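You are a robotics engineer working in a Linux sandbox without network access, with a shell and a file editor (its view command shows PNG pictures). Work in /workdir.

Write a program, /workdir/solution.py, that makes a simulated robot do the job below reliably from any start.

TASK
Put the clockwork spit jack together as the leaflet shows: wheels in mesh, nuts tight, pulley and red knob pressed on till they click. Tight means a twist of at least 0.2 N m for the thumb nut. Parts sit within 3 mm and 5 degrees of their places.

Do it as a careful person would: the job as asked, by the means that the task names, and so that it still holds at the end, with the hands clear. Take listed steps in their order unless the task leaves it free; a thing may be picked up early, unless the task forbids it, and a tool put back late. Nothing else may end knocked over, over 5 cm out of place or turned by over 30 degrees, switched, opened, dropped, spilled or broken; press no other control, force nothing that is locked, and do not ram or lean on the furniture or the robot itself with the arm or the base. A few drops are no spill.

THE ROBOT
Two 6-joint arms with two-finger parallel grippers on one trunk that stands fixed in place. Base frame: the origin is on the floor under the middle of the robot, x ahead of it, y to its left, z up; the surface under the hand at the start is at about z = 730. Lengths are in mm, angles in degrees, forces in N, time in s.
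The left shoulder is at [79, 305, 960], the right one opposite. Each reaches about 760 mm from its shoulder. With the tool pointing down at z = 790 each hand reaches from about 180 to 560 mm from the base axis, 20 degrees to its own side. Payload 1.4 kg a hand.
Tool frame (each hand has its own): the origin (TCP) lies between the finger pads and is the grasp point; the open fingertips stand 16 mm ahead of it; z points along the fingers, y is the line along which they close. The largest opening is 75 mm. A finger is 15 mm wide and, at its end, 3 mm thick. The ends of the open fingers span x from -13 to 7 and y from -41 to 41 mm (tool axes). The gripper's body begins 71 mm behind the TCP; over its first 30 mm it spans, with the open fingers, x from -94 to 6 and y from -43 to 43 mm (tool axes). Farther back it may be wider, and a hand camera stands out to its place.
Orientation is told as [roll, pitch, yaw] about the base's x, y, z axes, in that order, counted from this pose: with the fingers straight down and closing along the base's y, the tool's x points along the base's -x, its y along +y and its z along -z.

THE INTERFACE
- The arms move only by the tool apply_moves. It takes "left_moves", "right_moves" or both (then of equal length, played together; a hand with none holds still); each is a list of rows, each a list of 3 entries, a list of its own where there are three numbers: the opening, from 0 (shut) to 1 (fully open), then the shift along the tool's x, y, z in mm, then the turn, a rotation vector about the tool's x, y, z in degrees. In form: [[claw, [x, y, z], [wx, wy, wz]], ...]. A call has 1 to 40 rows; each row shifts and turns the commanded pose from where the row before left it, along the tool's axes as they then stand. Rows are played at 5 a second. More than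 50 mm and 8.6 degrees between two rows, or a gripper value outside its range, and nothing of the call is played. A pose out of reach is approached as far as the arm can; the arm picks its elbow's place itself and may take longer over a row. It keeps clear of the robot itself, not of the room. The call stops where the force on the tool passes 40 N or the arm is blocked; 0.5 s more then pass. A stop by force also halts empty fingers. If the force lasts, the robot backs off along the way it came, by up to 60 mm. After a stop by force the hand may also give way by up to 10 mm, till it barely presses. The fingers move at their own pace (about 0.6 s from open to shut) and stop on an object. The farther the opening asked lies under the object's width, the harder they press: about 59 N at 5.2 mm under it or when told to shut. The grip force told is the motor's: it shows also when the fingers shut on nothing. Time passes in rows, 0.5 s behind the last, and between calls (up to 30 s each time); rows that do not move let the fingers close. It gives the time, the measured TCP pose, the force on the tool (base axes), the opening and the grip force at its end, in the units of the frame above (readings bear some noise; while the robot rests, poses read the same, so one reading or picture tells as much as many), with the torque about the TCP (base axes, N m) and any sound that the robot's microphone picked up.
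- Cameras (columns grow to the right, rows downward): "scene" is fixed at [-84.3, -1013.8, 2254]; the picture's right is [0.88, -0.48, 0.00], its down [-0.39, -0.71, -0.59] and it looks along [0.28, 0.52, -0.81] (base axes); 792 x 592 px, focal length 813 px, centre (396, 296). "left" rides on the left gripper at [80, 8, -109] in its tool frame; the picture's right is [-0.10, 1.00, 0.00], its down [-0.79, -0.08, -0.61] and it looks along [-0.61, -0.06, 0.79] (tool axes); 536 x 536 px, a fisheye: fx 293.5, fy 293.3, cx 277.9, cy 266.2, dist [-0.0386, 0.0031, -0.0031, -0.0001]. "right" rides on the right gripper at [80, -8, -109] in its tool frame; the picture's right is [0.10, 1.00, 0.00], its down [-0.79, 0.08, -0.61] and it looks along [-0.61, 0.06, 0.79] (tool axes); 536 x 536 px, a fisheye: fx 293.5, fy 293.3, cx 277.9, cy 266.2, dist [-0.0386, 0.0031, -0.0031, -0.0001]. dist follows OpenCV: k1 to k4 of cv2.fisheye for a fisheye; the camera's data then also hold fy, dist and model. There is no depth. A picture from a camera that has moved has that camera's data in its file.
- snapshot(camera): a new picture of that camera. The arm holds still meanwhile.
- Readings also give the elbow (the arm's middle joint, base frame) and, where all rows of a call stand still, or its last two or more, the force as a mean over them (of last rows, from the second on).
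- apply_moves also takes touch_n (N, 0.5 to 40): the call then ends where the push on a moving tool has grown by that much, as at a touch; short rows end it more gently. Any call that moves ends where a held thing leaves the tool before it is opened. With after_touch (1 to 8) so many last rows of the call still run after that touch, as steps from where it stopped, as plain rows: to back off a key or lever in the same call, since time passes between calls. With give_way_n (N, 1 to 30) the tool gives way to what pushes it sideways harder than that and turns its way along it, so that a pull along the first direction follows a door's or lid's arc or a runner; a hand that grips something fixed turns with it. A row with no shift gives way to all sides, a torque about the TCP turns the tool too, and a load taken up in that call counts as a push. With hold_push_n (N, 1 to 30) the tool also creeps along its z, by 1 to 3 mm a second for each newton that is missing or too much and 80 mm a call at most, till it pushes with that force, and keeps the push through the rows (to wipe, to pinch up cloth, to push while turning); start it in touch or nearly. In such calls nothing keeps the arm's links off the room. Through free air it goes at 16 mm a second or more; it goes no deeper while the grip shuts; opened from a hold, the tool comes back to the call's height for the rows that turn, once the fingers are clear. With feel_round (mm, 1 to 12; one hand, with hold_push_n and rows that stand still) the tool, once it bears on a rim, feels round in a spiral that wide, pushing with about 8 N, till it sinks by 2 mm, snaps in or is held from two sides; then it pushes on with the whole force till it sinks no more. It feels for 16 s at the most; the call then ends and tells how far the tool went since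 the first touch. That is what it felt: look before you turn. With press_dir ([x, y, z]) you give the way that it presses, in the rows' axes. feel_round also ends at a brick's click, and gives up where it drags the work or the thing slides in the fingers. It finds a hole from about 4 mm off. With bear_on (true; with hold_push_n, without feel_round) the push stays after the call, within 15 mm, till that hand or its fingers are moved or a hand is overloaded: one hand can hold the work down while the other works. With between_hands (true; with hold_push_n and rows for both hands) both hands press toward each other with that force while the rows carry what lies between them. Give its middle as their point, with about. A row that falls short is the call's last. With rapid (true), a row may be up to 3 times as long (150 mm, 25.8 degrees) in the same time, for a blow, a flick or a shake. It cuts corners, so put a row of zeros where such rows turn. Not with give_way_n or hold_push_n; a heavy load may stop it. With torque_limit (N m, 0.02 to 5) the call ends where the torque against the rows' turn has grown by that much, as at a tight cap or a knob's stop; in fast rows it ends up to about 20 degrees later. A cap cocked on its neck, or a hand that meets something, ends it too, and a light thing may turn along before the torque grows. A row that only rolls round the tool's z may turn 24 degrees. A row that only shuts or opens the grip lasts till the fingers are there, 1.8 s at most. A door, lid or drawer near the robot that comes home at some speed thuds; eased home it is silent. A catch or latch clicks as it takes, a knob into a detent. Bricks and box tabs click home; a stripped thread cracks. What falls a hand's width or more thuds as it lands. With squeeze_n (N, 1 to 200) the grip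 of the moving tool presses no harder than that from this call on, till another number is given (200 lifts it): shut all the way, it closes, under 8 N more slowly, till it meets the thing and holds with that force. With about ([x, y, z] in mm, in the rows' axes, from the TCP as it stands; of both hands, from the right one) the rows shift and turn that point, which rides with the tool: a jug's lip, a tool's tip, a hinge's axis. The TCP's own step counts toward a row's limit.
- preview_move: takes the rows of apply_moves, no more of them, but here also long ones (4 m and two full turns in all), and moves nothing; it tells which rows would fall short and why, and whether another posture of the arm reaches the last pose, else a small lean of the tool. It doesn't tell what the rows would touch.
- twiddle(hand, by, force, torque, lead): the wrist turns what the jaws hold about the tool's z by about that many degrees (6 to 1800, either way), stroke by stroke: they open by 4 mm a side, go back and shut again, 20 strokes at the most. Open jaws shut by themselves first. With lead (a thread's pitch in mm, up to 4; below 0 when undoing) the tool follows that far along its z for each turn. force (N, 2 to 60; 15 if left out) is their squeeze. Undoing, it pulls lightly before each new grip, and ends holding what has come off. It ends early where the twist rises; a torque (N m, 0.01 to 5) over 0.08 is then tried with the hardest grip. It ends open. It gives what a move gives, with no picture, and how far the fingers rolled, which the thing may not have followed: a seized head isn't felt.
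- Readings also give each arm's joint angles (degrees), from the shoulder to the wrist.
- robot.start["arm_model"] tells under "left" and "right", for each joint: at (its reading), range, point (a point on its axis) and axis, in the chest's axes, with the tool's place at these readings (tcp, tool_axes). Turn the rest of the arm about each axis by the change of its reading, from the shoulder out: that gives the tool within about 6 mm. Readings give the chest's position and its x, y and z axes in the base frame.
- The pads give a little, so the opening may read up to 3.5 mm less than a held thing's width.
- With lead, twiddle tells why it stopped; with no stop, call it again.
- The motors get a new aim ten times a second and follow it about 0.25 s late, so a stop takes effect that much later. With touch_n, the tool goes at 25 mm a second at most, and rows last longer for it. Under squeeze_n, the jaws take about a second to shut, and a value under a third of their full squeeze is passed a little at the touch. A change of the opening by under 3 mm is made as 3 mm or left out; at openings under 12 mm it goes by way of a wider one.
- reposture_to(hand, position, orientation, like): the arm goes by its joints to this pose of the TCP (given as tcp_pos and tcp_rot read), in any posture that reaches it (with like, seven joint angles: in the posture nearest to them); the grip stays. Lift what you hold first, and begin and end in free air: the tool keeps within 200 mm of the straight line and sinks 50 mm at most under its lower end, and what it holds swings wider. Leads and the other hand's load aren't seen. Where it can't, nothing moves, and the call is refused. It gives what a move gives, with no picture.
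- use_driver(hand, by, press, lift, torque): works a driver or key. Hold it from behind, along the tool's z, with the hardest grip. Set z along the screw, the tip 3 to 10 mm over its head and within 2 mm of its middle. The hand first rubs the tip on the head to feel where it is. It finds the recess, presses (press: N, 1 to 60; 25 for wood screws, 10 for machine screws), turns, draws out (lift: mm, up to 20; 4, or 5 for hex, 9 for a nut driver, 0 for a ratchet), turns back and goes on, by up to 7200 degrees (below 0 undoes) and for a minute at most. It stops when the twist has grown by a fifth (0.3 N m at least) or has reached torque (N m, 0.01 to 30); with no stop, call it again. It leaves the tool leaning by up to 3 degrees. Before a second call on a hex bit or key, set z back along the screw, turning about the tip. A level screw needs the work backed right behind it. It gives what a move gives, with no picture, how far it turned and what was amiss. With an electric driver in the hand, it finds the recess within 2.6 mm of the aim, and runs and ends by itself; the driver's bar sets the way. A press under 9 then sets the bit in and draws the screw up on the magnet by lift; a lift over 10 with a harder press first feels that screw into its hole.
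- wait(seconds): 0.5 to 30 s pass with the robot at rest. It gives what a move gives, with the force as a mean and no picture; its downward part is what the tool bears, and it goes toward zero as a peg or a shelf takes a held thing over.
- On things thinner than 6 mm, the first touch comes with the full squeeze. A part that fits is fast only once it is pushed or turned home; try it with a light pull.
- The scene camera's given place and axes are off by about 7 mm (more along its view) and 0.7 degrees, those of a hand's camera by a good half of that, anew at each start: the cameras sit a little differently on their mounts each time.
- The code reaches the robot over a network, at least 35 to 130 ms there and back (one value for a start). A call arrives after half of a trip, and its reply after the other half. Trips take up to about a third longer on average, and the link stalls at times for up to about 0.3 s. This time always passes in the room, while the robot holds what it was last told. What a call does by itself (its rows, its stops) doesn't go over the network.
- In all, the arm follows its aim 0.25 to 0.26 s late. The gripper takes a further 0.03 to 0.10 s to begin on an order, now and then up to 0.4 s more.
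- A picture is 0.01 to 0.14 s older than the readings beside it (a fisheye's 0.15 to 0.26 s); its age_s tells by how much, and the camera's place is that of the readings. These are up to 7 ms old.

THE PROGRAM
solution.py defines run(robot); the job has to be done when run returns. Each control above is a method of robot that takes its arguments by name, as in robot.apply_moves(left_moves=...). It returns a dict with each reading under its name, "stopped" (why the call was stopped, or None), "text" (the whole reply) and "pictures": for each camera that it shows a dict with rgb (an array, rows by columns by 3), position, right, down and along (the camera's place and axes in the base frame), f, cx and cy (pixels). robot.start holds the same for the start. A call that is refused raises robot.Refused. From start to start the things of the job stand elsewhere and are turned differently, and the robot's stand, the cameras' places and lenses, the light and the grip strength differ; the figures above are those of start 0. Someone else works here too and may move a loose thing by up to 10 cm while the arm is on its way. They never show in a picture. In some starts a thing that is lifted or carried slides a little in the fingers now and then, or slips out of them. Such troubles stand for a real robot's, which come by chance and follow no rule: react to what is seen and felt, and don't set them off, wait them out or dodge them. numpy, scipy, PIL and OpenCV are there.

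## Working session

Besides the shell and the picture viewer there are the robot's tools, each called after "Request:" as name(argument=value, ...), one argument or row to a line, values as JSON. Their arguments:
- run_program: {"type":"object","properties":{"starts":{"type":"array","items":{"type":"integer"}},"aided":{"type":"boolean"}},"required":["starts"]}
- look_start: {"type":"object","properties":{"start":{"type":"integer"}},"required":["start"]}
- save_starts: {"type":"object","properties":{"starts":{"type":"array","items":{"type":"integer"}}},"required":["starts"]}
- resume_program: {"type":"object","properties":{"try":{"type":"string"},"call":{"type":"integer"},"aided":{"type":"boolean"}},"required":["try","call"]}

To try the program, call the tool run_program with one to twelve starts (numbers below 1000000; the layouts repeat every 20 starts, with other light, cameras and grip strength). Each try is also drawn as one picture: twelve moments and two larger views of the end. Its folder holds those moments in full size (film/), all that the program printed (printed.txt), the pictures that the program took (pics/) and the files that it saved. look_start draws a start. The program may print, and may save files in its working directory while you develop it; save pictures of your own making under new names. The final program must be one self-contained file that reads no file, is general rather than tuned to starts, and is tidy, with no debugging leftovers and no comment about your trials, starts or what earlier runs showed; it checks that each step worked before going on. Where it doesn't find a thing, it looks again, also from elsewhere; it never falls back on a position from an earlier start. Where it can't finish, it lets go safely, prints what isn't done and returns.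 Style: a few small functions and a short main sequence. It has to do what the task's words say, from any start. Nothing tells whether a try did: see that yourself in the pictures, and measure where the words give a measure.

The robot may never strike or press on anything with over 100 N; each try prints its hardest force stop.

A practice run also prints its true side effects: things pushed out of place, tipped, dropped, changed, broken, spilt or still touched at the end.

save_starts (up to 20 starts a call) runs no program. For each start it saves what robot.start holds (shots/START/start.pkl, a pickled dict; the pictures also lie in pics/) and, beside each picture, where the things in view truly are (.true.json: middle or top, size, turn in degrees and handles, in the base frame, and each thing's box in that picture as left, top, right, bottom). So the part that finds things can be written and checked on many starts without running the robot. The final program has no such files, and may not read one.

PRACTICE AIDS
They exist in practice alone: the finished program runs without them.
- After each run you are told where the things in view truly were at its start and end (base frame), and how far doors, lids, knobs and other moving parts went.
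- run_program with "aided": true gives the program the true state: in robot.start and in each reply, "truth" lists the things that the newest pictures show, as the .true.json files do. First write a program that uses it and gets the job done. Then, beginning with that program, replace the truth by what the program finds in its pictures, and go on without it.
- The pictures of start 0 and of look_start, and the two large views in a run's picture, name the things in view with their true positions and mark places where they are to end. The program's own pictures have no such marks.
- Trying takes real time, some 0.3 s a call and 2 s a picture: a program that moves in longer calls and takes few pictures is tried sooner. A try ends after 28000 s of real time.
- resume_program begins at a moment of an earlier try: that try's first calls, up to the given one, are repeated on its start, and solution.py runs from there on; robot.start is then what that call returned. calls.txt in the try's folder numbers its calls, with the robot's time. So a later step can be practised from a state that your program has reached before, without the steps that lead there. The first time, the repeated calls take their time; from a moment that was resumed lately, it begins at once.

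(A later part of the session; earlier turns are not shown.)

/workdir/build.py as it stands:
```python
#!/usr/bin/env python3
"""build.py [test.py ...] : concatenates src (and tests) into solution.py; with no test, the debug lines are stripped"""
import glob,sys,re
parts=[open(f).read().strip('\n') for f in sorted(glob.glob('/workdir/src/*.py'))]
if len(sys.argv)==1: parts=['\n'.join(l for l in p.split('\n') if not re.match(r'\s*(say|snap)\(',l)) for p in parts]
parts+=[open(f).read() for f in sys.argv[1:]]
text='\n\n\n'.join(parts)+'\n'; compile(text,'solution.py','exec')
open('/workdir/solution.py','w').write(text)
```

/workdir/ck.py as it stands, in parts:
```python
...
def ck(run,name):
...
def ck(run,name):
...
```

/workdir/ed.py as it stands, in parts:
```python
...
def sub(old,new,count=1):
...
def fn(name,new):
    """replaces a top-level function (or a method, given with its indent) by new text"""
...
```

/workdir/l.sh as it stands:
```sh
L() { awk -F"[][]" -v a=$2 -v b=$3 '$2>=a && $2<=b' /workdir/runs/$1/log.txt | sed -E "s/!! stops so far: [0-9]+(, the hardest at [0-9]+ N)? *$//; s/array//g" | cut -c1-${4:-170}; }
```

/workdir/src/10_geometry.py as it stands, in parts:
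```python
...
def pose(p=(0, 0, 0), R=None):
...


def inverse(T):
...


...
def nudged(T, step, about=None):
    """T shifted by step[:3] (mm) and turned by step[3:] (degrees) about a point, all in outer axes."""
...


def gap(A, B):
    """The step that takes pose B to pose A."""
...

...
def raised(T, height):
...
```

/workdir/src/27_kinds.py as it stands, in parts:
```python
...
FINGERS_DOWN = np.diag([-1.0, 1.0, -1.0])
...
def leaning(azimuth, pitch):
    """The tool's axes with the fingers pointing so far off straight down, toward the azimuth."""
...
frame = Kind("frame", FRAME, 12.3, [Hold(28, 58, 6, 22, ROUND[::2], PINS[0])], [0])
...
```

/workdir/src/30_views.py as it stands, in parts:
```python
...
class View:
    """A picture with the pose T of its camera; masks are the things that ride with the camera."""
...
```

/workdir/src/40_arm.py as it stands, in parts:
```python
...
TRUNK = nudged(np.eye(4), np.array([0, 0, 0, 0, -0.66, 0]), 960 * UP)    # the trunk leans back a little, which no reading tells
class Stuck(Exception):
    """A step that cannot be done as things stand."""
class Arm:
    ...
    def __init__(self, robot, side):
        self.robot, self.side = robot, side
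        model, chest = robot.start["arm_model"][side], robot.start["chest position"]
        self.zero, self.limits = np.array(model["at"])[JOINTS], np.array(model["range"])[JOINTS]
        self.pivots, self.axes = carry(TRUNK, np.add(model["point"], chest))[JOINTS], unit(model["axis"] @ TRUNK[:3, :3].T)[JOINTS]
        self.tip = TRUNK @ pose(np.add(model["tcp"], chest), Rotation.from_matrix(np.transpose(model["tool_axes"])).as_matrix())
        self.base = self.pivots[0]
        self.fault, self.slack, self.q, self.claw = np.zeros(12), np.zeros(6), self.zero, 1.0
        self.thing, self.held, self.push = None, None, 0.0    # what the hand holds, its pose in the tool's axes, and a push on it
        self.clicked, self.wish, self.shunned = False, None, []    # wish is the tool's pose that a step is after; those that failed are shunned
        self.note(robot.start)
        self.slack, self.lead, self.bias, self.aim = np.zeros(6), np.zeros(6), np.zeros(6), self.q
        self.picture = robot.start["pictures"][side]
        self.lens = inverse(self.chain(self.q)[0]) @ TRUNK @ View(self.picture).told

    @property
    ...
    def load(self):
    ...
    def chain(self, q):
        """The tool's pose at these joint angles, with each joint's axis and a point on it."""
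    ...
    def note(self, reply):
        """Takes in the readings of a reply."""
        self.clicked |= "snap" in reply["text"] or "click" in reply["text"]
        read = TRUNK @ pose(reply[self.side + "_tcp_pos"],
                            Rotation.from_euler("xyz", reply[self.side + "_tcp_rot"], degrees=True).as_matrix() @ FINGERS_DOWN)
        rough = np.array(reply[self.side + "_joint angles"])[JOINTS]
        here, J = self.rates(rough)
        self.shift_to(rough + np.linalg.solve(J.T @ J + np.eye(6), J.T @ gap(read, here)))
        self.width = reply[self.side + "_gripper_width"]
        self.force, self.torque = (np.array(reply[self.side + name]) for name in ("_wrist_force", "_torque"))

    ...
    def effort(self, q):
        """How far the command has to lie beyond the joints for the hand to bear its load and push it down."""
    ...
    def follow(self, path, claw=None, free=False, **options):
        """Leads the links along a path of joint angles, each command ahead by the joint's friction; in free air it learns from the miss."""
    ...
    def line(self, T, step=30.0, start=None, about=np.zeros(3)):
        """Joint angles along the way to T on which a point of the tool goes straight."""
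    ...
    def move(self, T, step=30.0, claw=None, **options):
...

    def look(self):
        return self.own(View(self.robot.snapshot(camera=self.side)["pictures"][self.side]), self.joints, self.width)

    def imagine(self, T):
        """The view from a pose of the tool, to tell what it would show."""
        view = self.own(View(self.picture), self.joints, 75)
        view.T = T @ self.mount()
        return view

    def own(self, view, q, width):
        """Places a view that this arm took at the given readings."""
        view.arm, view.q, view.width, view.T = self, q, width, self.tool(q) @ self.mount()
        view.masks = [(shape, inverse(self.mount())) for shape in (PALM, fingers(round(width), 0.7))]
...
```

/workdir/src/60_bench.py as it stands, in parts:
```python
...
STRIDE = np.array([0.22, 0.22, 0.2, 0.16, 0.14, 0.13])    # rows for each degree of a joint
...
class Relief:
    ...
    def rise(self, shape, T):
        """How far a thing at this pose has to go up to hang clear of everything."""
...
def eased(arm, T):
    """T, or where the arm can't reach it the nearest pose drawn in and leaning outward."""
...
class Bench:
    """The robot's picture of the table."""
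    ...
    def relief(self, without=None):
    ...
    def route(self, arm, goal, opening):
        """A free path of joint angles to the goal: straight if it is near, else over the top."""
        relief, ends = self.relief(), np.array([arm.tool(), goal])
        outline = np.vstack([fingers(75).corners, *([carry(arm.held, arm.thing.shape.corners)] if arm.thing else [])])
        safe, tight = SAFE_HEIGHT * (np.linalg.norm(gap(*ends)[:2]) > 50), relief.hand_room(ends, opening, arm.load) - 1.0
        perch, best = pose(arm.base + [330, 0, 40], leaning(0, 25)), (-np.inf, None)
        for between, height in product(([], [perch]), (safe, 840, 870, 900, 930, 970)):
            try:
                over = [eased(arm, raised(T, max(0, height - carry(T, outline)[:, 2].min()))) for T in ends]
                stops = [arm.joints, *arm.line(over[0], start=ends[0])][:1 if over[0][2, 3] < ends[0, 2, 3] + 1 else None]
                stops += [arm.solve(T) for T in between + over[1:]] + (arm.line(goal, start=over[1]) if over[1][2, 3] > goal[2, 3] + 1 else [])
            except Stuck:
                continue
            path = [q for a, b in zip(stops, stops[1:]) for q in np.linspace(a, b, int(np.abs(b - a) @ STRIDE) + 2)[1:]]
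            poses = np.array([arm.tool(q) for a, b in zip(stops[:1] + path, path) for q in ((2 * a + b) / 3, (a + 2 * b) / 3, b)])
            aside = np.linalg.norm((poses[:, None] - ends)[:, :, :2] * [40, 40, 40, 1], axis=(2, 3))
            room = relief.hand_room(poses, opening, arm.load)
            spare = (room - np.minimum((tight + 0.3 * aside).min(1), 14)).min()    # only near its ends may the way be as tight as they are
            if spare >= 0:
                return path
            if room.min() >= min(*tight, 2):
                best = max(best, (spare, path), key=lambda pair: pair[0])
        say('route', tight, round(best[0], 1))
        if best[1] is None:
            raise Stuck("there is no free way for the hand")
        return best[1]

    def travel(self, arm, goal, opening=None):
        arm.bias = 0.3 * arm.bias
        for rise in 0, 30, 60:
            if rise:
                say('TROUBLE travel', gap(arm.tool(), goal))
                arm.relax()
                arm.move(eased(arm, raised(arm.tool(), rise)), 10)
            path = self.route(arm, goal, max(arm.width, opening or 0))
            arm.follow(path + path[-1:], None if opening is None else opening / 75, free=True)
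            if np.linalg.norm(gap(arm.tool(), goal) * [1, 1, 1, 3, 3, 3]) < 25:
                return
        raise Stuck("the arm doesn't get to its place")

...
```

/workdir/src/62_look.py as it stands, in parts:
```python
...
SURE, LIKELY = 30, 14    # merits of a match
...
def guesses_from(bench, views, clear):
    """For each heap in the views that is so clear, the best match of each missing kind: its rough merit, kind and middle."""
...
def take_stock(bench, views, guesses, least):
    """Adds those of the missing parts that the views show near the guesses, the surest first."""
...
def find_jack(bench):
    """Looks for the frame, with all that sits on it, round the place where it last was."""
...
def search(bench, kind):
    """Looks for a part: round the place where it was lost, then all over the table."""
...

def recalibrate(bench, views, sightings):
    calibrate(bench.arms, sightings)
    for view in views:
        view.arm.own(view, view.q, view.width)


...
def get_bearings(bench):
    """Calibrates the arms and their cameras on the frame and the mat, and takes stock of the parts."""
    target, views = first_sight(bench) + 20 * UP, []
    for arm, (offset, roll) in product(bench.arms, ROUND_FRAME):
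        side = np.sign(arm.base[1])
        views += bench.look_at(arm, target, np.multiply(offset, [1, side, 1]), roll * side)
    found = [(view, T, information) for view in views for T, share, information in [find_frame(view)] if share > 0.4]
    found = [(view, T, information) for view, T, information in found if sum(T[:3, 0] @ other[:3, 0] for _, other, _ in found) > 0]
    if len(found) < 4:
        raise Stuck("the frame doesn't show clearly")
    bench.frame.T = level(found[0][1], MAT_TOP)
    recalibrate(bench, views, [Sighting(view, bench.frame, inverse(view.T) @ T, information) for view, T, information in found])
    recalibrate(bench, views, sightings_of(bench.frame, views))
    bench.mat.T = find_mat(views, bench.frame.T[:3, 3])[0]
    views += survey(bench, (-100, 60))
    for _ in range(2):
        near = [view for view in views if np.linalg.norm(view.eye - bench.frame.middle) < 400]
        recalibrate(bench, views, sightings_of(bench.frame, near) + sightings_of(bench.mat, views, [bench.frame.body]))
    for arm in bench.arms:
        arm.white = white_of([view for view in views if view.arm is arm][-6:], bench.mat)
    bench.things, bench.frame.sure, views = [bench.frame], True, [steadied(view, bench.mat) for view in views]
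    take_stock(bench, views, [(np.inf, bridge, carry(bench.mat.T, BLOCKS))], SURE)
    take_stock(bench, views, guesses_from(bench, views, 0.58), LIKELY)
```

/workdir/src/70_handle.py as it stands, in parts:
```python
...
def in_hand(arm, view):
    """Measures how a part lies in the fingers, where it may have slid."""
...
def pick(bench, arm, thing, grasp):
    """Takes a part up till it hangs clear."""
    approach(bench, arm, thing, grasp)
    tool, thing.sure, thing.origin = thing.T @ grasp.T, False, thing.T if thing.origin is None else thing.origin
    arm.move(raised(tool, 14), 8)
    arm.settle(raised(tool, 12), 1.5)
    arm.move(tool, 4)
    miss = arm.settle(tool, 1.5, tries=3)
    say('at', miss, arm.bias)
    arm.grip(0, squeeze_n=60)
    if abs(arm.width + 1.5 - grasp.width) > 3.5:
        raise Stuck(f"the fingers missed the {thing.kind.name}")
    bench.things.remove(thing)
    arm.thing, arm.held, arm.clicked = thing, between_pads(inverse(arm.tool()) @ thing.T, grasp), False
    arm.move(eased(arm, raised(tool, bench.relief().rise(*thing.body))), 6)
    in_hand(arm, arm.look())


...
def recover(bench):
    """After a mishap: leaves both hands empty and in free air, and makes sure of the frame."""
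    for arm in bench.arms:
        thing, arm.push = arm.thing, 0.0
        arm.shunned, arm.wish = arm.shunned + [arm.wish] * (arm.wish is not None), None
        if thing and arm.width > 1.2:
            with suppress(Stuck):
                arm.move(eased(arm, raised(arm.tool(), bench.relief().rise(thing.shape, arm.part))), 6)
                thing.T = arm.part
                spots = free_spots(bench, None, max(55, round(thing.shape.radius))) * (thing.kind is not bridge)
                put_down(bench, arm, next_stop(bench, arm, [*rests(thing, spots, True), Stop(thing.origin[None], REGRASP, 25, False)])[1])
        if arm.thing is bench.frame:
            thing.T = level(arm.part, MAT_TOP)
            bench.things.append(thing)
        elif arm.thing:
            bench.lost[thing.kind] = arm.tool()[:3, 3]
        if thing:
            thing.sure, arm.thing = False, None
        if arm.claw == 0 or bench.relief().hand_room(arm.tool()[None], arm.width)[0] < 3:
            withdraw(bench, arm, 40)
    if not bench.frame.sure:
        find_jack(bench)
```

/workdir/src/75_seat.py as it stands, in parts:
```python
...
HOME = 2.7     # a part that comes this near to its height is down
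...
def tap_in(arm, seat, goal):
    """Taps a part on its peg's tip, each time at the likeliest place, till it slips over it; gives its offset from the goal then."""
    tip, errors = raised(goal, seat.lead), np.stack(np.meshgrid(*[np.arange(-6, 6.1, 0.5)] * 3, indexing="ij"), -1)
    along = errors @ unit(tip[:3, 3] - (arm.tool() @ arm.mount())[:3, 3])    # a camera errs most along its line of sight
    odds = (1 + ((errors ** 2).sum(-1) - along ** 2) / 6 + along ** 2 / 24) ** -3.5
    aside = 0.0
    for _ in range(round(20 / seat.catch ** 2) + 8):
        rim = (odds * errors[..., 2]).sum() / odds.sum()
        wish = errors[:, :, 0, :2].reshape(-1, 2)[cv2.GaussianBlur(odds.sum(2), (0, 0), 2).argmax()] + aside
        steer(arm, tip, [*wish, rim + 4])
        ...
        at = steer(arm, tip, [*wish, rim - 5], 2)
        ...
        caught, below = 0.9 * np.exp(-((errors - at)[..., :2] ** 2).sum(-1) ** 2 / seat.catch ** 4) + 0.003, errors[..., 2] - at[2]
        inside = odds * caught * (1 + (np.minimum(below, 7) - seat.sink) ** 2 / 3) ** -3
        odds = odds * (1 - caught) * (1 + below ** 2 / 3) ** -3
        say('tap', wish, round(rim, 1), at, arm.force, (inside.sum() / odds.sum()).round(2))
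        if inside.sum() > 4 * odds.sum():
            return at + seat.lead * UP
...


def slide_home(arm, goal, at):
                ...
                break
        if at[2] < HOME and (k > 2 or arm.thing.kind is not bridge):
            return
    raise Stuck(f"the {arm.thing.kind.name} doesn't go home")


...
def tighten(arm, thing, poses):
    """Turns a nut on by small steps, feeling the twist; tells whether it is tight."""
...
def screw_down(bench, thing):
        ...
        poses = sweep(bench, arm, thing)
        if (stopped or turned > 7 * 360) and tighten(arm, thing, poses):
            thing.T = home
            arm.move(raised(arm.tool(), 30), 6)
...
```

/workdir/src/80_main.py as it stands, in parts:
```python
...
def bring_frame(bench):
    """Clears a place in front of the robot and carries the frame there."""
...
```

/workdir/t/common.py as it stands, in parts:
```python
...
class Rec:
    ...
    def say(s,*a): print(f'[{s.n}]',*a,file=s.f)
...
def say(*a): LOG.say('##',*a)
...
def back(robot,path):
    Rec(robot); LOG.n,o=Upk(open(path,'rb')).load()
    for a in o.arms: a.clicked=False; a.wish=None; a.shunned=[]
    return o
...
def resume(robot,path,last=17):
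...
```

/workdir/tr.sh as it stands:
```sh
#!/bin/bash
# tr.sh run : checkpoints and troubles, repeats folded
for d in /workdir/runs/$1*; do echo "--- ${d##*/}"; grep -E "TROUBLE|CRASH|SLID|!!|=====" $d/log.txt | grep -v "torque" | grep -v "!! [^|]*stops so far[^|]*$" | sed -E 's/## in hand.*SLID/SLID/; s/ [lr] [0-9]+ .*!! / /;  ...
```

```bash
cd /workdir && cat > _e.py <<'EOF'
from ed import *
sub('''        self.width = reply[self.side + "_gripper_width"]
''','''        self.read, self.width = read, reply[self.side + "_gripper_width"]
''')
sub('''        self.picture = robot.start["pictures"][side]
        self.lens = inverse(self.chain(self.q)[0]) @ TRUNK @ View(self.picture).told
''','''        self.picture = robot.start["pictures"][side]
        self.lens = inverse(self.read) @ TRUNK @ View(self.picture).told
''')
fn('    play','''
    def anchor(self):
        """Gives the command anew as a whole pose, since rows are steps from the last one and any stop of either arm shifts that."""
        T = inverse(TRUNK) @ self.chain(self.aim)[0]
        orientation = Rotation.from_matrix(T[:3, :3] @ FINGERS_DOWN).as_euler("xyz", degrees=True)
        with suppress(self.robot.Refused):
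            self.note(self.robot.reposture_to(hand=self.side, position=T[:3, 3].tolist(), orientation=orientation.tolist(),
                                              like=np.insert(self.q, 2, 0).tolist()))

    def play(self, aims, claw=None, **options):
        """Commands these joint angles one after the other; gives why the arm stopped, if it did."""
        self.claw = self.claw if claw is None else claw
        rows, last = [], self.chain(self.aim)[0]
        for T in (self.chain(q)[0] for q in aims):
            step = gap(T, last)
            count = int(max(np.linalg.norm(step[:3]) / 48, np.linalg.norm(step[3:]) / 8.2)) + 1
            for _ in range(count):
                rows.append([self.claw, *((step.reshape(2, 3) / count) @ last[:3, :3]).tolist()])
                last = nudged(last, step / count)
        self.aim = aims[-1]
        for first in range(0, len(rows), 40):
            reply = self.robot.apply_moves(**{self.side + "_moves": rows[first:first + 40]}, **options)
            self.note(reply)
            if reply["stopped"] or "out of reach" in reply["text"]:
                self.aim, self.lead = self.q + self.effort(self.q) * (self.width > 1.2), np.zeros(6)
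                self.anchor()
                break
        if self.thing and self.width < 1.2:
            raise Stuck(f"the {self.thing.kind.name} has slipped out of the fingers")
        return reply["stopped"]
''')
fn('    look','''
    def look(self):
        """A picture from the hand's camera, once the arm has come to rest."""
        for _ in range(4):
            view = View(self.robot.snapshot(camera=self.side)["pictures"][self.side])
            drift = np.linalg.norm(gap(TRUNK @ view.told, self.read @ self.lens) * [1, 1, 1, 3, 3, 3])
            say('drift', drift.round(2), self.q[2].round())
            if drift < 0.8:
                break
            self.play([self.aim] * 2)
        return self.own(view, self.joints, self.width)
''')
sub('''        arm.bias = 0.3 * arm.bias
''','''        arm.bias = 0.3 * arm.bias
        arm.anchor()
''')
sub('''    arm.move(eased(arm, raised(tool, bench.relief().rise(*thing.body))), 6)
    in_hand(arm, arm.look())
''','''    if thing is not bench.frame:    # which is too heavy to be held still at arm's length
        arm.move(eased(arm, raised(tool, bench.relief().rise(*thing.body))), 6)
        in_hand(arm, arm.look())
''')
sub('''            path = [q for a, b in zip(stops, stops[1:]) for q in np.linspace(a, b, int(np.abs(b - a) @ STRIDE) + 2)[1:]]
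''','''            path = [q for a, b in zip(stops, stops[1:]) for q in np.linspace(a, b, int(np.abs(b - a) @ stride) + 2)[1:]]
''')
sub('''        perch, best = pose(arm.base + [330, 0, 40], leaning(0, 25)), (-np.inf, None)
''','''        perch, best = pose(arm.base + [330, 0, 40], leaning(0, 25)), (-np.inf, None)
        stride = STRIDE * (1 + (arm.thing.kind.weight / 12 if arm.thing else 0))
''')
sub('''        inside = odds * caught * (1 + (np.minimum(below, 7) - seat.sink) ** 2 / 3) ** -3
''','''        inside = odds * caught * (1 + (np.minimum(below, 7) - seat.sink) ** 2 / 3) ** -3
        if np.linalg.norm(at[:2] - wish) > 9:
            break
''')
sub('''        if at[2] < HOME and (k > 2 or arm.thing.kind is not bridge):
''','''        if np.linalg.norm(at[:2]) > 12:
            break
        if at[2] < HOME and (k > 2 or arm.thing.kind is not bridge):
''')
sub('''        if (stopped or turned > 7 * 360) and tighten(arm, thing, poses):
''','''        likely = stopped and (stroke < 40 or (thing.T - home)[2, 3] < 2.5)
        if (likely or turned > 7 * 360) and tighten(arm, thing, poses):
''')
sub('''    take_stock(bench, views, guesses_from(bench, views, 0.58), LIKELY)
''','''    take_stock(bench, views, guesses_from(bench, views, 0.58), LIKELY)
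    find_missing(bench)
''')
sub('''def recalibrate(bench''','''def find_missing(bench):
    """Searches for the parts whose places aren't known, so that nothing is put down on them."""
    for kind in bench.missing:
        if kind in bench.missing:
            with suppress(Stuck):
                search(bench, kind)


def recalibrate(bench''')
sub('''    if not bench.frame.sure:
        find_jack(bench)
''','''    if not bench.frame.sure:
        find_jack(bench)
    find_missing(bench)
''')
EOF
python3 _e.py && cat > t/x.py <<'EOF'
def run(robot):
    s=os.getcwd().split('start')[-1].split('_')[0].strip('/')
    resume(robot,f'/workdir/runs/034_start{s}/bring_frame.pk',1)
EOF
cat >> t/common.py <<'EOF'
EOF
sed -i 's/for a in o.arms: a.clicked=False; a.wish=None; a.shunned=\[\]/for a in o.arms: a.clicked=False; a.wish=None; a.shunned=[]; a.read=a.chain(a.q)[0]/' t/common.py
python3 build.py t/common.py t/x.py; ls runs | tail -12; ./tr.sh 034 | cut -c1-300
```

```text
032_start5
032_start8
033_start0
034_start10
034_start11
034_start12
034_start15
034_start4
034_start7
035_start7
036_start7
037_start7
--- 034_start10
bring_frame[89] s0[111] <[115] the spring barrel isn't where it was> s1[147] s2[173] s3[193] s4[217] s5[238] s6[272] s7[305] s8[344] s9[452] s10[574] s11[846] s12[909] s13[960] s14[995] <[1013] snap> s15[1017] s16[1035] <[1062] snap> finished[1067] 
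--- 034_start11
bring_frame[92] <[108] stopped in row 6 (right hand): the arm was blocked; the commande> <[108] travel [269.8 -85.8 -5.5 -2.2 4.9 0. ]> <[120] the frame isn't where it was> s0[131] s1[161] s2[189] s3[213] s4[238] s5[263] s6[289] <[348] the pillar isn't on its peg> <[367] travel [ 9.8 0.1 20.7 2.1 -3
--- 034_start12
bring_frame[89] <[111] stopped in row 5 (left hand): the held thing left the tool; the> <[111] the thumb nut has slipped out of the fingers> s0[132] s1[167] s2[192] s3[214] s4[254] s5[278] s6[331] s7[361] s8[404] s9[501] s10[632] <[798] stopped in row 4 (left hand): the held thing left the tool; the
--- 034_start15
bring_frame[88] s0[130] <[135] the spring barrel isn't where it was> s1[169] s2[194] s3[225] s4[249] s5[274] s6[304] <[307] the pillar isn't where it was> s7[338] s8[391] s9[514] s10[643] s11[792] <[803] the ratchet isn't where it was> s12[845] s13[868] s14[894] <[920] snap> s15[924] s16[960] <[985]
--- 034_start4
bring_frame[92] <[106] stopped in row 7 (right hand): the arm was blocked; the commande> <[117] the frame isn't where it was> s0[128] s1[158] s2[184] s3[216] <[327] the fly doesn't find its peg> <[433] the fly isn't on its peg> <[519] a fly is nowhere to be seen> <[550] travel [ 9.4 8.3 -20.5 2.6 -1
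--- 034_start7
bring_frame[91] <[103] stopped in row 6 (right hand): the arm was blocked; the commande> s0[134] s1[158] s2[178] s3[212] s4[236] s5[257] s6[283] s7[311] <[337] the bridge isn't where it was> <[358] the fingers missed the bridge> ++<[417] the bridge isn't where it was> <[439] the fingers missed the b
```

Request:
resume_program(
  try="034_start4",
  call=92,
  aided=true,
)

```text
start 4: the program ran to its end; ended at 446 s after 79 calls; force stops 0; side effects: none; picture: runs/038_start4/film.png
truly, at the start (base frame, mm): jack frame middle [606.0, -73.0, 790.0], turned -90.0 degrees; spring barrel middle [629.0, 107.0, 769.0], turned 107.0 degrees; large wheel middle [569.0, 197.0, 777.0], turned -90.0 degrees; small wheel middle [564.0, 279.0, 769.0], turned -90.0 degrees; fan fly middle [472.0, 405.0, 739.0], turned 177.0 degrees; steel pillar middle [434.0, 45.0, 737.0], turned -92.0 degrees; steel pillar middle [633.0, 302.0, 770.0], turned 62.0 degrees; steel pillar middle [427.0, 284.0, 737.0], turned -89.0 degrees; brass bridge middle [634.0, -399.0, 776.0], turned -90.0 degrees; ratchet middle [491.0, 112.0, 746.0], turned -154.0 degrees; steel pawl middle [479.0, 301.0, 746.0], turned 157.0 degrees; winding key middle [508.0, -495.0, 763.0], turned -109.0 degrees; bronze bell middle [456.0, -49.0, 753.0], turned 115.0 degrees; thumb nut middle [543.0, -223.0, 749.0], turned 105.0 degrees; thumb nut middle [474.0, -131.0, 749.0], turned -5.0 degrees; thumb nut middle [520.0, -359.0, 749.0], turned -37.0 degrees
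truly, at the end (base frame, mm): jack frame middle [311.0, -4.0, 778.0], turned -90.0 degrees; spring barrel middle [311.0, 49.0, 771.0], turned 17.0 degrees; large wheel middle [569.0, 197.0, 777.0], turned -90.0 degrees; small wheel middle [564.0, 279.0, 769.0], turned -90.0 degrees; fan fly middle [472.0, 405.0, 739.0], turned 177.0 degrees; steel pillar middle [434.0, 45.0, 737.0], turned -92.0 degrees; steel pillar middle [633.0, 302.0, 770.0], turned 62.0 degrees; steel pillar middle [427.0, 284.0, 737.0], turned -89.0 degrees; brass bridge middle [634.0, -399.0, 776.0], turned -90.0 degrees; ratchet middle [491.0, 112.0, 746.0], turned -154.0 degrees; steel pawl middle [479.0, 301.0, 746.0], turned 157.0 degrees; winding key middle [508.0, -495.0, 763.0], turned -109.0 degrees; bronze bell middle [456.0, -49.0, 753.0], turned 115.0 degrees; thumb nut middle [543.0, -223.0, 749.0], turned 105.0 degrees; thumb nut middle [474.0, -131.0, 749.0], turned -5.0 degrees; thumb nut middle [520.0, -359.0, 749.0], turned -37.0 degrees
```

```bash
cd /workdir && . ./l.sh; L 038_start4 92 175 200
```

```text
[92] ## ===== bring_frame clock 0 cpu 1 MB 87 01:17
[92] ## plan frame 0 cost 2.6 0.4 1
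[93] l 0 {'hand': 'left', 'position': [616.9064699852339, 359.4903748482151, 891.1296106436532], 'orientation': [-16.837438372666348, -23.84541836220128, 96.98113947215228], 'like': [-3.54553130485648
[94] l 40  [360.5, 469.5, 935.8] F [3.1, 1.3, 0.6] M [0.0, 0.05, 0.06] w 75.0 0.2 
[95] l 10  [303.7, 472.1, 930.8] F [1.3, 0.9, 0.6] M [0.01, 0.05, 0.0] w 75.0 0.0 
[96] r 0 {'hand': 'right', 'position': [295.4294722089946, -470.7326263535567, 933.3700068485108], 'orientation': [-1.1471831747847299, -9.738246937239024, -19.169287591572978], 'like': [-34.354865075
[97] r 40  [603.0, -209.4, 896.3] F [-3.5, -0.2, -1.8] M [-0.03, 0.06, -0.03] w 19.6 0.0 
[98] r 14  [611.4, -60.1, 860.3] F [2.4, -0.4, 0.6] M [-0.03, 0.03, -0.07] w 19.6 0.1 
[99] ## drift 2.05 20.0
[100] r 2  [611.2, -59.9, 859.9] F [-0.2, -1.1, 0.5] M [-0.06, 0.03, 0.02] w 19.6 0.0 
[101] ## drift 1.94 20.0
[102] r 2  [611.2, -59.8, 859.9] F [-0.1, 0.0, 0.4] M [-0.01, 0.02, -0.02] w 19.6 0.0 
[103] ## drift 1.84 20.0
[104] r 2  [611.1, -59.7, 859.8] F [-0.2, 0.1, 0.3] M [-0.03, 0.0, 0.0] w 19.6 0.1 
[105] ## drift 1.93 20.0
[106] r 2  [611.1, -59.6, 859.8] F [-0.1, -0.6, 0.8] M [-0.02, 0.02, -0.02] w 19.6 0.1 
[106] ## approach frame right 800 [-0.4  0.6 -0.5 -0.3  0.  -0.2] 6 [-7.6  7.1 52.7] [-0.6  0.2 -0.8]
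[107] r 7  [615.0, -57.5, 812.9] F [0.2, -0.3, 0.5] M [0.02, 0.05, 0.02] w 19.6 0.1 
[108] r 2  [614.8, -63.9, 801.9] F [-0.5, -0.6, 1.0] M [-0.05, 0.02, 0.0] w 19.6 0.0 
[109] r 2  [617.7, -62.6, 815.1] F [7.2, 2.7, -0.2] M [-0.02, 0.05, 0.01] w 19.6 0.1 
[110] r 2  [614.2, -61.4, 805.2] F [3.9, 0.4, -0.9] M [-0.01, -0.01, 0.03] w 19.6 0.1 
[111] r 2  [614.7, -60.7, 807.6] F [3.4, 0.4, -0.7] M [0.0, 0.03, -0.01] w 19.6 0.0 
[112] r 3  [614.6, -60.5, 794.3] F [-4.8, -0.5, 0.5] M [0.01, 0.0, 0.01] w 19.6 0.0 
[112] ## at [-0.5  0.2  1.1] [ 0.  -0.3  0.4 -0.4 -0.  -0.1]
[113] r 1 {'squeeze_n': 60} [613.8, -59.5, 794.2] F [-1.3, 0.0, 1.0] M [0.03, 0.33, 0.1] w 5.5 55.0 
[113] ## next False 0.4 0
[113] ## next False 0.4 0
[114] r 0 {'hand': 'right', 'position': [610.786780940168, -59.43738853736636, 784.6156237871891], 'orientation': [-0.7592968378344044, -38.69891618982437, 70.74790090700859], 'like': [18.275358413454
[115] r 40  [540.1, -6.9, 874.3] F [4.0, 1.5, -12.4] M [0.07, -0.08, 0.06] w 5.5 55.2 
[116] r 40  [409.8, 23.0, 876.3] F [4.1, 2.5, -13.2] M [0.08, -0.07, 0.03] w 5.5 54.9 
[117] r 39  [317.0, 9.7, 799.5] F [1.7, -0.2, -11.6] M [0.04, -0.08, 0.0] w 5.5 55.0 
[118] ## drift 2.19 130.0
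[119] r 2  [316.9, 9.6, 799.4] F [0.9, -0.4, -10.3] M [0.06, -0.09, 0.0] w 5.5 54.3 
[120] ## drift 2.19 130.0
[121] r 2  [316.8, 9.6, 799.3] F [0.1, 0.2, -11.9] M [0.11, -0.1, -0.03] w 5.5 55.6 
[122] ## drift 2.05 130.0
[123] r 2  [316.8, 9.5, 799.2] F [1.1, -0.4, -10.6] M [0.1, -0.07, 0.0] w 5.5 55.4 
[124] ## drift 1.97 130.0
[125] r 2  [316.7, 9.4, 799.1] F [-0.1, 0.3, -10.9] M [0.07, -0.07, -0.01] w 5.5 55.0 
[125] ## in hand (404, ([ 0.7,  0.2, -0.8, -0. , -0.4, -0. ])) (403, ([ 0.7,  0.2, -0.8, -0. , -0.4, -0. ])) 
[126] r 2  [319.6, 6.0, 787.0] F [-1.6, -1.9, -11.4] M [0.04, -0.05, -0.03] w 5.5 54.6 
[127] r 5  [319.4, 10.0, 784.7] F [0.0, -4.2, -2.4] M [-0.16, 0.15, 0.03] w 5.5 55.1 
[128] r 3  [320.3, 9.4, 784.9] F [-2.4, -3.6, -3.6] M [-0.22, 0.11, -0.02] w 5.5 55.4 
[128] ## down [ 1.5 -0.4  3.7  0.1 -0.1 -0.3] [-2.4 -3.6 -3.6]
[129] r 2  [319.0, 8.1, 783.5] F [-0.9, -1.2, 1.0] M [0.16, 0.03, 0.02] w 5.5 55.3 
[130] r 1  [318.9, 8.1, 783.5] F [0.3, -0.2, 0.2] M [0.02, 0.0, -0.01] w 20.7 0.1 
[131] r 11  [321.4, 7.7, 847.6] F [-0.4, -0.9, -2.1] M [0.04, -0.04, 0.0] w 20.7 0.1 
[132] ## drift 1.95 126.0
[133] r 2  [321.5, 7.7, 847.6] F [-0.4, -0.1, -0.9] M [0.02, -0.07, 0.0] w 20.7 0.1 
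[134] ## drift 2.04 126.0
[135] r 2  [321.6, 7.8, 847.8] F [-0.6, -0.2, -0.8] M [-0.01, -0.03, -0.05] w 20.7 0.1 
[136] ## drift 2.04 126.0
[137] r 2  [321.7, 7.8, 847.9] F [-0.8, 0.5, -0.8] M [0.02, -0.02, -0.01] w 20.7 0.0 
[138] ## drift 2.18 126.0
[139] r 2  [321.8, 7.9, 848.0] F [-0.5, 0.8, -1.9] M [-0.01, -0.04, 0.0] w 20.7 0.2 
[139] ## jack 0.73 [-1.6 -1.1  2.   0.2 -0.  -0.1]
[139] ## ===== s0 clock 375.4 cpu 5 MB 218 01:18
[139] ## plan spring barrel 0 cost 1.4 3.2 1
[140] r 0 {'hand': 'right', 'position': [323.6224965454643, 8.034728737931687, 856.5679305835414], 'orientation': [-1.4438893907094976, -40.707546781697715, 71.06587634844792], 'like': [45.70053205170
[141] r 36  [297.0, -473.7, 933.9] F [1.5, -0.3, 0.1] M [0.05, 0.01, 0.04] w 20.7 0.0 
[142] l 0 {'hand': 'left', 'position': [302.5109028174618, 472.5626406598928, 932.813123451696], 'orientation': [0.44837296467543836, -11.326506344400444, 18.320258237752824], 'like': [-34.19036505994
[143] l 40  [624.2, 144.8, 850.8] F [-4.5, 2.7, -0.2] M [0.01, -0.02, -0.04] w 30.8 0.2 
[144] l 6  [624.7, 105.6, 817.7] F [0.3, 0.3, 0.5] M [0.03, -0.03, -0.03] w 30.8 0.1 
[145] ## drift 0.73 41.0
[145] ## approach spring barrel left 220 [-1.1  0.1 -0.5  0.1  0.   0. ] 16 [-3.5  0.  50.6] [ 0.5  0.  -0.9]
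[146] l 2  [624.8, 104.9, 809.6] F [0.4, 0.5, -0.5] M [0.03, 0.04, -0.06] w 30.8 0.0 
[147] l 4  [624.7, 104.0, 794.2] F [-0.2, 0.2, -0.2] M [0.01, 0.03, 0.03] w 30.8 0.1 
[147] ## at [ 0.6  0.9 -0.1] [-0.  -0.2 -0.1  0.1 -0.  -0. ]
[148] l 1 {'squeeze_n': 60} [625.5, 104.1, 793.4] F [1.5, -0.1, 1.8] M [-0.06, 0.05, 0.05] w 15.4 54.5 
[149] l 4  [625.6, 108.1, 813.0] F [-0.1, -0.2, -2.8] M [0.04, -0.01, 0.07] w 15.4 54.6 
[150] ## drift 0.77 42.0
[150] ## in hand (128, ([-0. , -0.1,  0.4,  0.1,  0.6, -0.1])) (122, ([-0.1, -0.2,  0.8,  0.1,  0.8,  0. ])) 
[150] ## next True 3.4 0
[150] ## next True 3.4 0
[151] l 0 {'hand': 'left', 'position': [637.3760521670408, 106.18793097559836, 842.507435930571], 'orientation': [0.4447496017062092, -34.36604311108563, -21.92330797445001], 'like': [18.6352593415280
[152] l 40  [462.0, 44.4, 898.6] F [5.1, -2.9, -1.8] M [0.06, 0.01, 0.04] w 15.4 54.5 
[153] l 24  [311.7, 48.7, 892.3] F [2.5, -1.3, -2.8] M [0.05, 0.01, 0.02] w 15.4 54.6 
[154] ## drift 0.46 109.0
[154] ## in hand (107, ([ 0.2,  0.2,  0.1, -0.3,  0.4,  0.1])) (104, ([ 0.1,  0.1,  0.3, -0.3,  0.6,  0.3])) 
[154] ## jack 0.5 [ 2.  -2.5  0.4 -0.1 -0.1 -0.1]
[155] l 4  [314.7, 49.8, 879.7] F [0.6, -0.2, -0.8] M [0.08, 0.03, 0.02] w 15.4 55.1 
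[156] l 2  [315.4, 50.1, 877.9] F [-1.6, 1.0, -1.9] M [0.0, 0.0, 0.01] w 15.4 55.0 
[157] l 2  [313.6, 46.1, 880.7] F [1.2, 0.4, -2.2] M [0.04, -0.02, 0.02] w 15.4 54.5 
[158] l 4  [312.7, 46.3, 870.6] F [0.8, 0.7, -1.0] M [0.0, 0.02, -0.01] w 15.4 55.1 
[159] l 2  [312.8, 45.6, 867.4] F [0.3, 0.3, -1.0] M [-0.02, 0.02, 0.0] w 15.4 54.6 
[159] ## tap [0. 0.] 0.0 [-0.6 -1.4 -9.6] [ 0.3  0.3 -1. ] 2468.34
[160] l 5  [313.2, 46.7, 854.3] F [0.1, -0.2, -0.8] M [0.02, 0.07, 0.01] w 15.4 54.5 
[160] ## slide 0 [0. 0.] 60 [-0.7 -0.6 58.8] [ 0.2  0.  -0. ] [ 0.1 -0.2 -0.8]
[161] l 4  [314.3, 47.6, 841.5] F [1.1, -1.3, -1.6] M [0.02, 0.02, -0.04] w 15.4 55.1 
[161] ## slide 0 [0. 0.] 48 [-0.6 -0.7 46. ] [ 0.   0.1 -0.1] [ 1.1 -1.3 -1.6]
[162] l 4  [314.2, 47.6, 830.9] F [0.7, -0.6, -0.7] M [0.06, 0.03, 0.03] w 15.4 55.1 
[162] ## slide 0 [0. 0.] 36 [-0.6 -0.8 35.5] [-0.1 -0.  -0.1] [ 0.7 -0.6 -0.7]
[163] l 4  [313.8, 47.3, 819.4] F [-0.1, -1.7, -0.3] M [0.04, 0.05, 0.0] w 15.4 54.5 
[163] ## slide 0 [0. 0.] 24 [-0.7 -1.1 24.1] [-0.3 -0.   0.1] [-0.1 -1.7 -0.3]
[164] l 5  [312.7, 45.6, 806.2] F [-0.6, 0.2, -1.3] M [0.01, -0.04, 0.05] w 15.4 54.9 
[164] ## slide 0 [0. 0.] 12 [-0.3 -1.2 11. ] [-0.2 -0.1 -0.1] [-0.6  0.2 -1.3]
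[165] l 5  [312.3, 45.1, 794.5] F [0.5, 0.3, 3.2] M [0.14, -0.06, 0.0] w 15.4 55.3 
[165] ## slide 0 [0. 0.] -4 [-0.7 -1.6 -0.6] [-0.   0.1  0.4] [0.5 0.3 3.2]
[165] ## end [-0.7 -1.6 -0.6 -0.   0.1  0.4]
[166] l 1  [312.7, 45.6, 795.0] F [1.6, -1.3, 0.3] M [0.0, -0.02, -0.01] w 15.4 55.3 
[167] l 1  [313.0, 45.7, 794.6] F [-0.7, -0.8, -0.1] M [-0.01, -0.01, 0.01] w 31.2 0.0 
[168] l 5  [313.1, 47.0, 824.5] F [-0.4, 0.1, -1.3] M [0.03, -0.05, -0.01] w 31.2 0.1 
[169] ## drift 0.59 116.0
[169] ## jack 0.55 [-0.7 -1.5 -0.3 -0.1 -0.2 -0.1]
[169] ## height spring barrel 1 [(0.34, -0.1), (0.22, 1.3), (0.21, 5.8), (0.14, 7.5), (0.09, 11.7)] [-0.3 -0.1 -0.1 -0.1  0.1  0.3]
[169] ## ===== s1 clock 435.9 cpu 7 MB 226 01:19
[170] l 0 {'hand': 'left', 'position': [316.8049228936372, 44.34353016055486, 832.5671207719433], 'orientation': [1.8689829452137596, -32.08441222753471, -111.95509967829302], 'like': [37.368784643785
[171] l 39  [302.6, 470.5, 930.6] F [0.0, 0.6, -1.2] M [0.02, -0.05, -0.03] w 31.2 0.1 
```

```bash
cd /workdir && cat ck.py | head -40; ls runs/038_start4 runs/038_start4/pics | head -40; cat runs/038_start4/pics/*right.json | head -30
```

```text
from dev import *
import types,io
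say=lambda *a:print('##',*a); snap=lambda *a:None
import dev; dev.say=say; dev.snap=snap
class Upk(pickle.Unpickler):
    def persistent_load(s,k): return SEATS[k[1]] if isinstance(k,tuple) else None if k=='LOG' else getattr(dev,k)
def ck(run,name):
    B=Upk(open(glob.glob(f'/workdir/runs/{run}*')[0]+f'/{name}.pk','rb')).load()[1]
    for a in B.arms: a.wish=None; a.shunned=[]
    return B
def picmap(run):
    d=sorted(glob.glob(f'/workdir/runs/{run}*'))[0]
    ns=[int(l.split()[0]) for l in open(d+'/calls.txt') if 'snapshot' in l]; fs=sorted(glob.glob(d+'/pics/*.png'),key=lambda f:int(os.path.basename(f).split('_')[0]))[3:]
    return dict(zip(ns[::-1],fs[::-1]))
def pic(B,run,n):
    """view number n (LOG.n after the snapshot) of a run, placed by the arm model"""
    f=picmap(run)[n]; d=json.load(open(f[:-3]+'json')); d['rgb']=cv2.imread(f)[...,::-1].copy()
    arm=B.arms[f.endswith('right.png')]; v=View(d); T=TRUNK@v.told@inverse(arm.lens); q=arm.joints_for(T[None])[0]
    here,J=arm.rates(q); q=q+np.linalg.solve(J.T@J+.01*np.eye(6),J.T@gap(T,here))
    w=([75]+[float(l.split(' w ')[1].split()[0]) for l in open(os.path.dirname(f)+'/../log.txt') if ' w ' in l and '##' not in l and int(l[1:l.index(']')])<=n and l.split()[1]==arm.side[0]])[-1]
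    v.n=n; return arm.own(v,q,w)
def pics(B,run,a,b): return [pic(B,run,n) for n in sorted(picmap(run)) if a<=n<=b]
def ck_before(run,n):
    d=glob.glob(f'/workdir/runs/{run}')[0]; name=None
    for l in open(d+'/log.txt'):
        if '=====' in l and int(l[1:l.index(']')])<=n and 'finished' not in l: name=l.split()[3]
    return ck(run+'/..'[:0],name)
def ck(run,name):
    B=Upk(open((glob.glob(f'/workdir/runs/{run}')+glob.glob(f'/workdir/runs/{run}*'))[0]+f'/{name}.pk','rb')).load()[1]
    for a in B.arms: a.wish=None; a.shunned=[]
    return B
runs/038_start4:
arm.pk
bring_frame.pk
calls.txt
film
film.png
log.txt
pics
printed.txt
s0.pk
s1.pk
solution.py
views.pk
x0106_pick.jpg
x0125_hand.jpg
x0139_jack.jpg
x0145_pick.jpg
x0150_hand.jpg
x0154_hand.jpg
x0154_jack.jpg
x0169_jack.jpg
x0169_seated.jpg

runs/038_start4/pics:
120_left.json
120_left.png
128_right.json
128_right.png
130_right.json
130_right.png
132_right.json
132_right.png
135_right.json
135_right.png
149_right.json
149_right.png
152_right.json
152_right.png
154_right.json
154_right.png
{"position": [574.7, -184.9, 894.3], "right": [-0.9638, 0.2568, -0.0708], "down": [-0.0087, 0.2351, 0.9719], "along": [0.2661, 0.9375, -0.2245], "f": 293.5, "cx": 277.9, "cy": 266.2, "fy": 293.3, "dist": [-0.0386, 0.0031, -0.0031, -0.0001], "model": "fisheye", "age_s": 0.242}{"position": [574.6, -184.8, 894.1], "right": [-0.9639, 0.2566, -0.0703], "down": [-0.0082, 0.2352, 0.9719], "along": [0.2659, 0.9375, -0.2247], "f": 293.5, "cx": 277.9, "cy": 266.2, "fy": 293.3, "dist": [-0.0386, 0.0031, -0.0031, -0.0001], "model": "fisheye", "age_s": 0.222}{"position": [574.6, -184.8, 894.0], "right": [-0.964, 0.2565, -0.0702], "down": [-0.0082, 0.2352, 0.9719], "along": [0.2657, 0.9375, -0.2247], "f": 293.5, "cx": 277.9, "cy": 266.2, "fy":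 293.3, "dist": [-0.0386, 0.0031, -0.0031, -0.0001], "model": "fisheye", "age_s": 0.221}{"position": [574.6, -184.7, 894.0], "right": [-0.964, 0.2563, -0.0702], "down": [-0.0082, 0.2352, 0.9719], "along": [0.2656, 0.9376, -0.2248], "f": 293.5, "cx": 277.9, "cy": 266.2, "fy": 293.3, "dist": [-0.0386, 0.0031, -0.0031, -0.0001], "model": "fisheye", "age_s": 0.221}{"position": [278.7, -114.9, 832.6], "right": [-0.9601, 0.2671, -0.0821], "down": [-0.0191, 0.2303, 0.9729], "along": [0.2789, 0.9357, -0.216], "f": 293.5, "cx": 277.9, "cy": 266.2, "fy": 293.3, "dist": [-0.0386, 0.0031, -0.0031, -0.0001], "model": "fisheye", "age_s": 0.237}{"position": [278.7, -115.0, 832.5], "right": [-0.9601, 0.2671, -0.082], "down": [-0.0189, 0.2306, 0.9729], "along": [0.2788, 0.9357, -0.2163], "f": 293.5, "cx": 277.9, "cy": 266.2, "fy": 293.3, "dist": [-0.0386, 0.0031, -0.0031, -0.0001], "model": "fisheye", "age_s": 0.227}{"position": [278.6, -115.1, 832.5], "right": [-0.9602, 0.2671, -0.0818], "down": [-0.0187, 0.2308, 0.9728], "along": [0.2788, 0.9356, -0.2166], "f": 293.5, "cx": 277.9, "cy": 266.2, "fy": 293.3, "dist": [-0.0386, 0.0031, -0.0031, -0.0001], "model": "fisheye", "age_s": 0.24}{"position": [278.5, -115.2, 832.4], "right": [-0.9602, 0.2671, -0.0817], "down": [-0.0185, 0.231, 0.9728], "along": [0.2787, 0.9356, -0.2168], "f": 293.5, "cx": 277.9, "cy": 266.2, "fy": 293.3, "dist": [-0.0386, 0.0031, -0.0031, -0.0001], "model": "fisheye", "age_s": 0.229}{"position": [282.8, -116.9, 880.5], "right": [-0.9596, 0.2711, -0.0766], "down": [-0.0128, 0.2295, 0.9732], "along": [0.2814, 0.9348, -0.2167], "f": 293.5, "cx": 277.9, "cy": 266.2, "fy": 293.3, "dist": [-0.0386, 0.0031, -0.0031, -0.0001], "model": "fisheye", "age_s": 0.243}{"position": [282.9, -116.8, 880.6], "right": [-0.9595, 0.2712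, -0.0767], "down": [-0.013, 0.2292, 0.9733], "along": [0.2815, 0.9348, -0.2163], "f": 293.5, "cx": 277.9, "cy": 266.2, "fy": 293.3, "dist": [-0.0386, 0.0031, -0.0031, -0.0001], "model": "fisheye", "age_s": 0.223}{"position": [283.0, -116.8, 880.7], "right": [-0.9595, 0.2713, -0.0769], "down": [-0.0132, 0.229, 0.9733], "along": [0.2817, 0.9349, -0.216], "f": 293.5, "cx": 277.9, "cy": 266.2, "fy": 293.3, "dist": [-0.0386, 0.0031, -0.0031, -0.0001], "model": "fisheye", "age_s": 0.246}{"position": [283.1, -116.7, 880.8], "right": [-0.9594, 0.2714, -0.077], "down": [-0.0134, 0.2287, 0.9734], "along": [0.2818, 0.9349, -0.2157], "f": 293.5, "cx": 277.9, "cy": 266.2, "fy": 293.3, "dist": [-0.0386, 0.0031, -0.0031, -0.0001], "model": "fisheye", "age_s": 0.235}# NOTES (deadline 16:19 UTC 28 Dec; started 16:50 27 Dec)
```

```bash
cd /workdir && grep -n "lens\b" src/*.py | cut -c1-200
```

```text
src/40_arm.py:32:        self.lens = inverse(self.read) @ TRUNK @ View(self.picture).told
src/40_arm.py:74:        return nudged(self.lens, (self.fault if fault is None else fault)[6:])
src/40_arm.py:203:            drift = np.linalg.norm(gap(TRUNK @ view.told, self.read @ self.lens) * [1, 1, 1, 3, 3, 3])
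src/55_calib.py:16:                view.T, view.masks = arm.lens, []
src/55_calib.py:19:            A = lever(arm.lens[:3, 3])
src/55_calib.py:21:        best = max(best, (found, gap(inverse(T) @ arm.lens, arm.lens), np.linalg.inv(A).T @ H @ np.linalg.inv(A) / 4), key=lambda b: b[0])
src/60_bench.py:188:            poses.append(pose(eye - R @ arm.lens[:3, 3], R))
```

```bash
cd /workdir && cat > _s.py <<'EOF'
from ck import *
for run in ['034_start4','034_start15','034_start10']:
    B=ck(run,'s0')
    for a in B.arms: print(run,a.side,a.lens[:3,3].round(2),Rotation.from_matrix(a.lens[:3,:3]).as_rotvec(degrees=True).round(2))
for s in 4,15,10:
    st=pickle.load(open(f'shots/{s}/start.pkl','rb'))
    for side in 'left','right':
        read=pose(st[side+'_tcp_pos'],Rotation.from_euler('xyz',st[side+'_tcp_rot'],degrees=True).as_matrix()@FINGERS_DOWN)
        L=inverse(read)@View(st['pictures'][side]).told
        print(s,side,L[:3,3].round(2),Rotation.from_matrix(L[:3,:3]).as_rotvec(degrees=True).round(2))
EOF
python3 _s.py 2>&1 | sed 's/^/ /'; sed -n 120,135p runs/038_start4/calls.txt | cut -c1-200
```

```text
 034_start4 left [  80.15    7.42 -108.16] [-28.56 -31.3   91.68]
 034_start4 right [  80.55   -6.22 -109.46] [-30.69 -27.66  81.01]
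 034_start15 left [  80.1     8.36 -107.98] [-28.37 -31.42  91.72]
 034_start15 right [  79.15   -9.38 -109.54] [-30.52 -27.66  81.05]
 034_start10 left [  79.95    7.66 -108.01] [-28.44 -31.37  91.82]
 034_start10 right [  81.2    -8.91 -109.64] [-30.58 -27.77  81.08]
 4 left [  80.08    7.38 -108.2 ] [-28.55 -31.25  91.69]
 4 right [  80.62   -6.11 -109.41] [-30.67 -27.72  81.  ]
 15 left [  79.93    8.35 -108.1 ] [-28.3  -31.37  91.71]
 15 right [  79.1    -9.44 -109.59] [-30.51 -27.63  81.03]
 10 left [  80.04    7.69 -107.95] [-28.46 -31.42  91.82]
 10 right [  81.19   -8.85 -109.66] [-30.56 -27.78  81.09]
120 358.0 s snapshot
121 359.0 s apply_moves
122 359.1 s snapshot
123 360.2 s apply_moves
124 360.3 s snapshot
125 361.3 s apply_moves
126 362.5 s apply_moves
127 364.2 s apply_moves
128 365.4 s apply_moves
129 366.4 s apply_moves
130 368.0 s apply_moves
131 370.8 s apply_moves
132 370.9 s snapshot
133 372.0 s apply_moves
134 372.1 s snapshot
135 373.1 s apply_moves
```

```bash
cd /workdir && cat > t/x.py <<'EOF'
def run(robot):
    R=Rec(robot); B=Bench(R); a=B.arms[1]
    def show(tag):
        v=View(R.snapshot(camera='right')['pictures']['right'])
        say(tag,np.round(gap(inverse(a.read)@TRUNK@v.told,a.lens),2).tolist(),np.round(gap(a.read,a.chain(a.q)[0]),2).tolist(),a.q[2].round())
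    show('start'); a.play([a.aim]*2); show('still')
    for p,az,pi in (([400,-200,900],0,10),([320,0,880],40,0),([550,-300,860],-20,30),([611,-60,860],70,38),([640,-300,830],0,35),([660,-300,830],0,35),([450,-100,900],20,20),([660,-300,830],0,35)):
        T=eased(a,pose(p,leaning(az,pi))); path=a.line(T); a.follow(path+path[-1:]); show('moved'); show('again'); a.play([a.aim]*2); show('still')
EOF
python3 build.py t/common.py t/x.py
```

```text
(no output)
```

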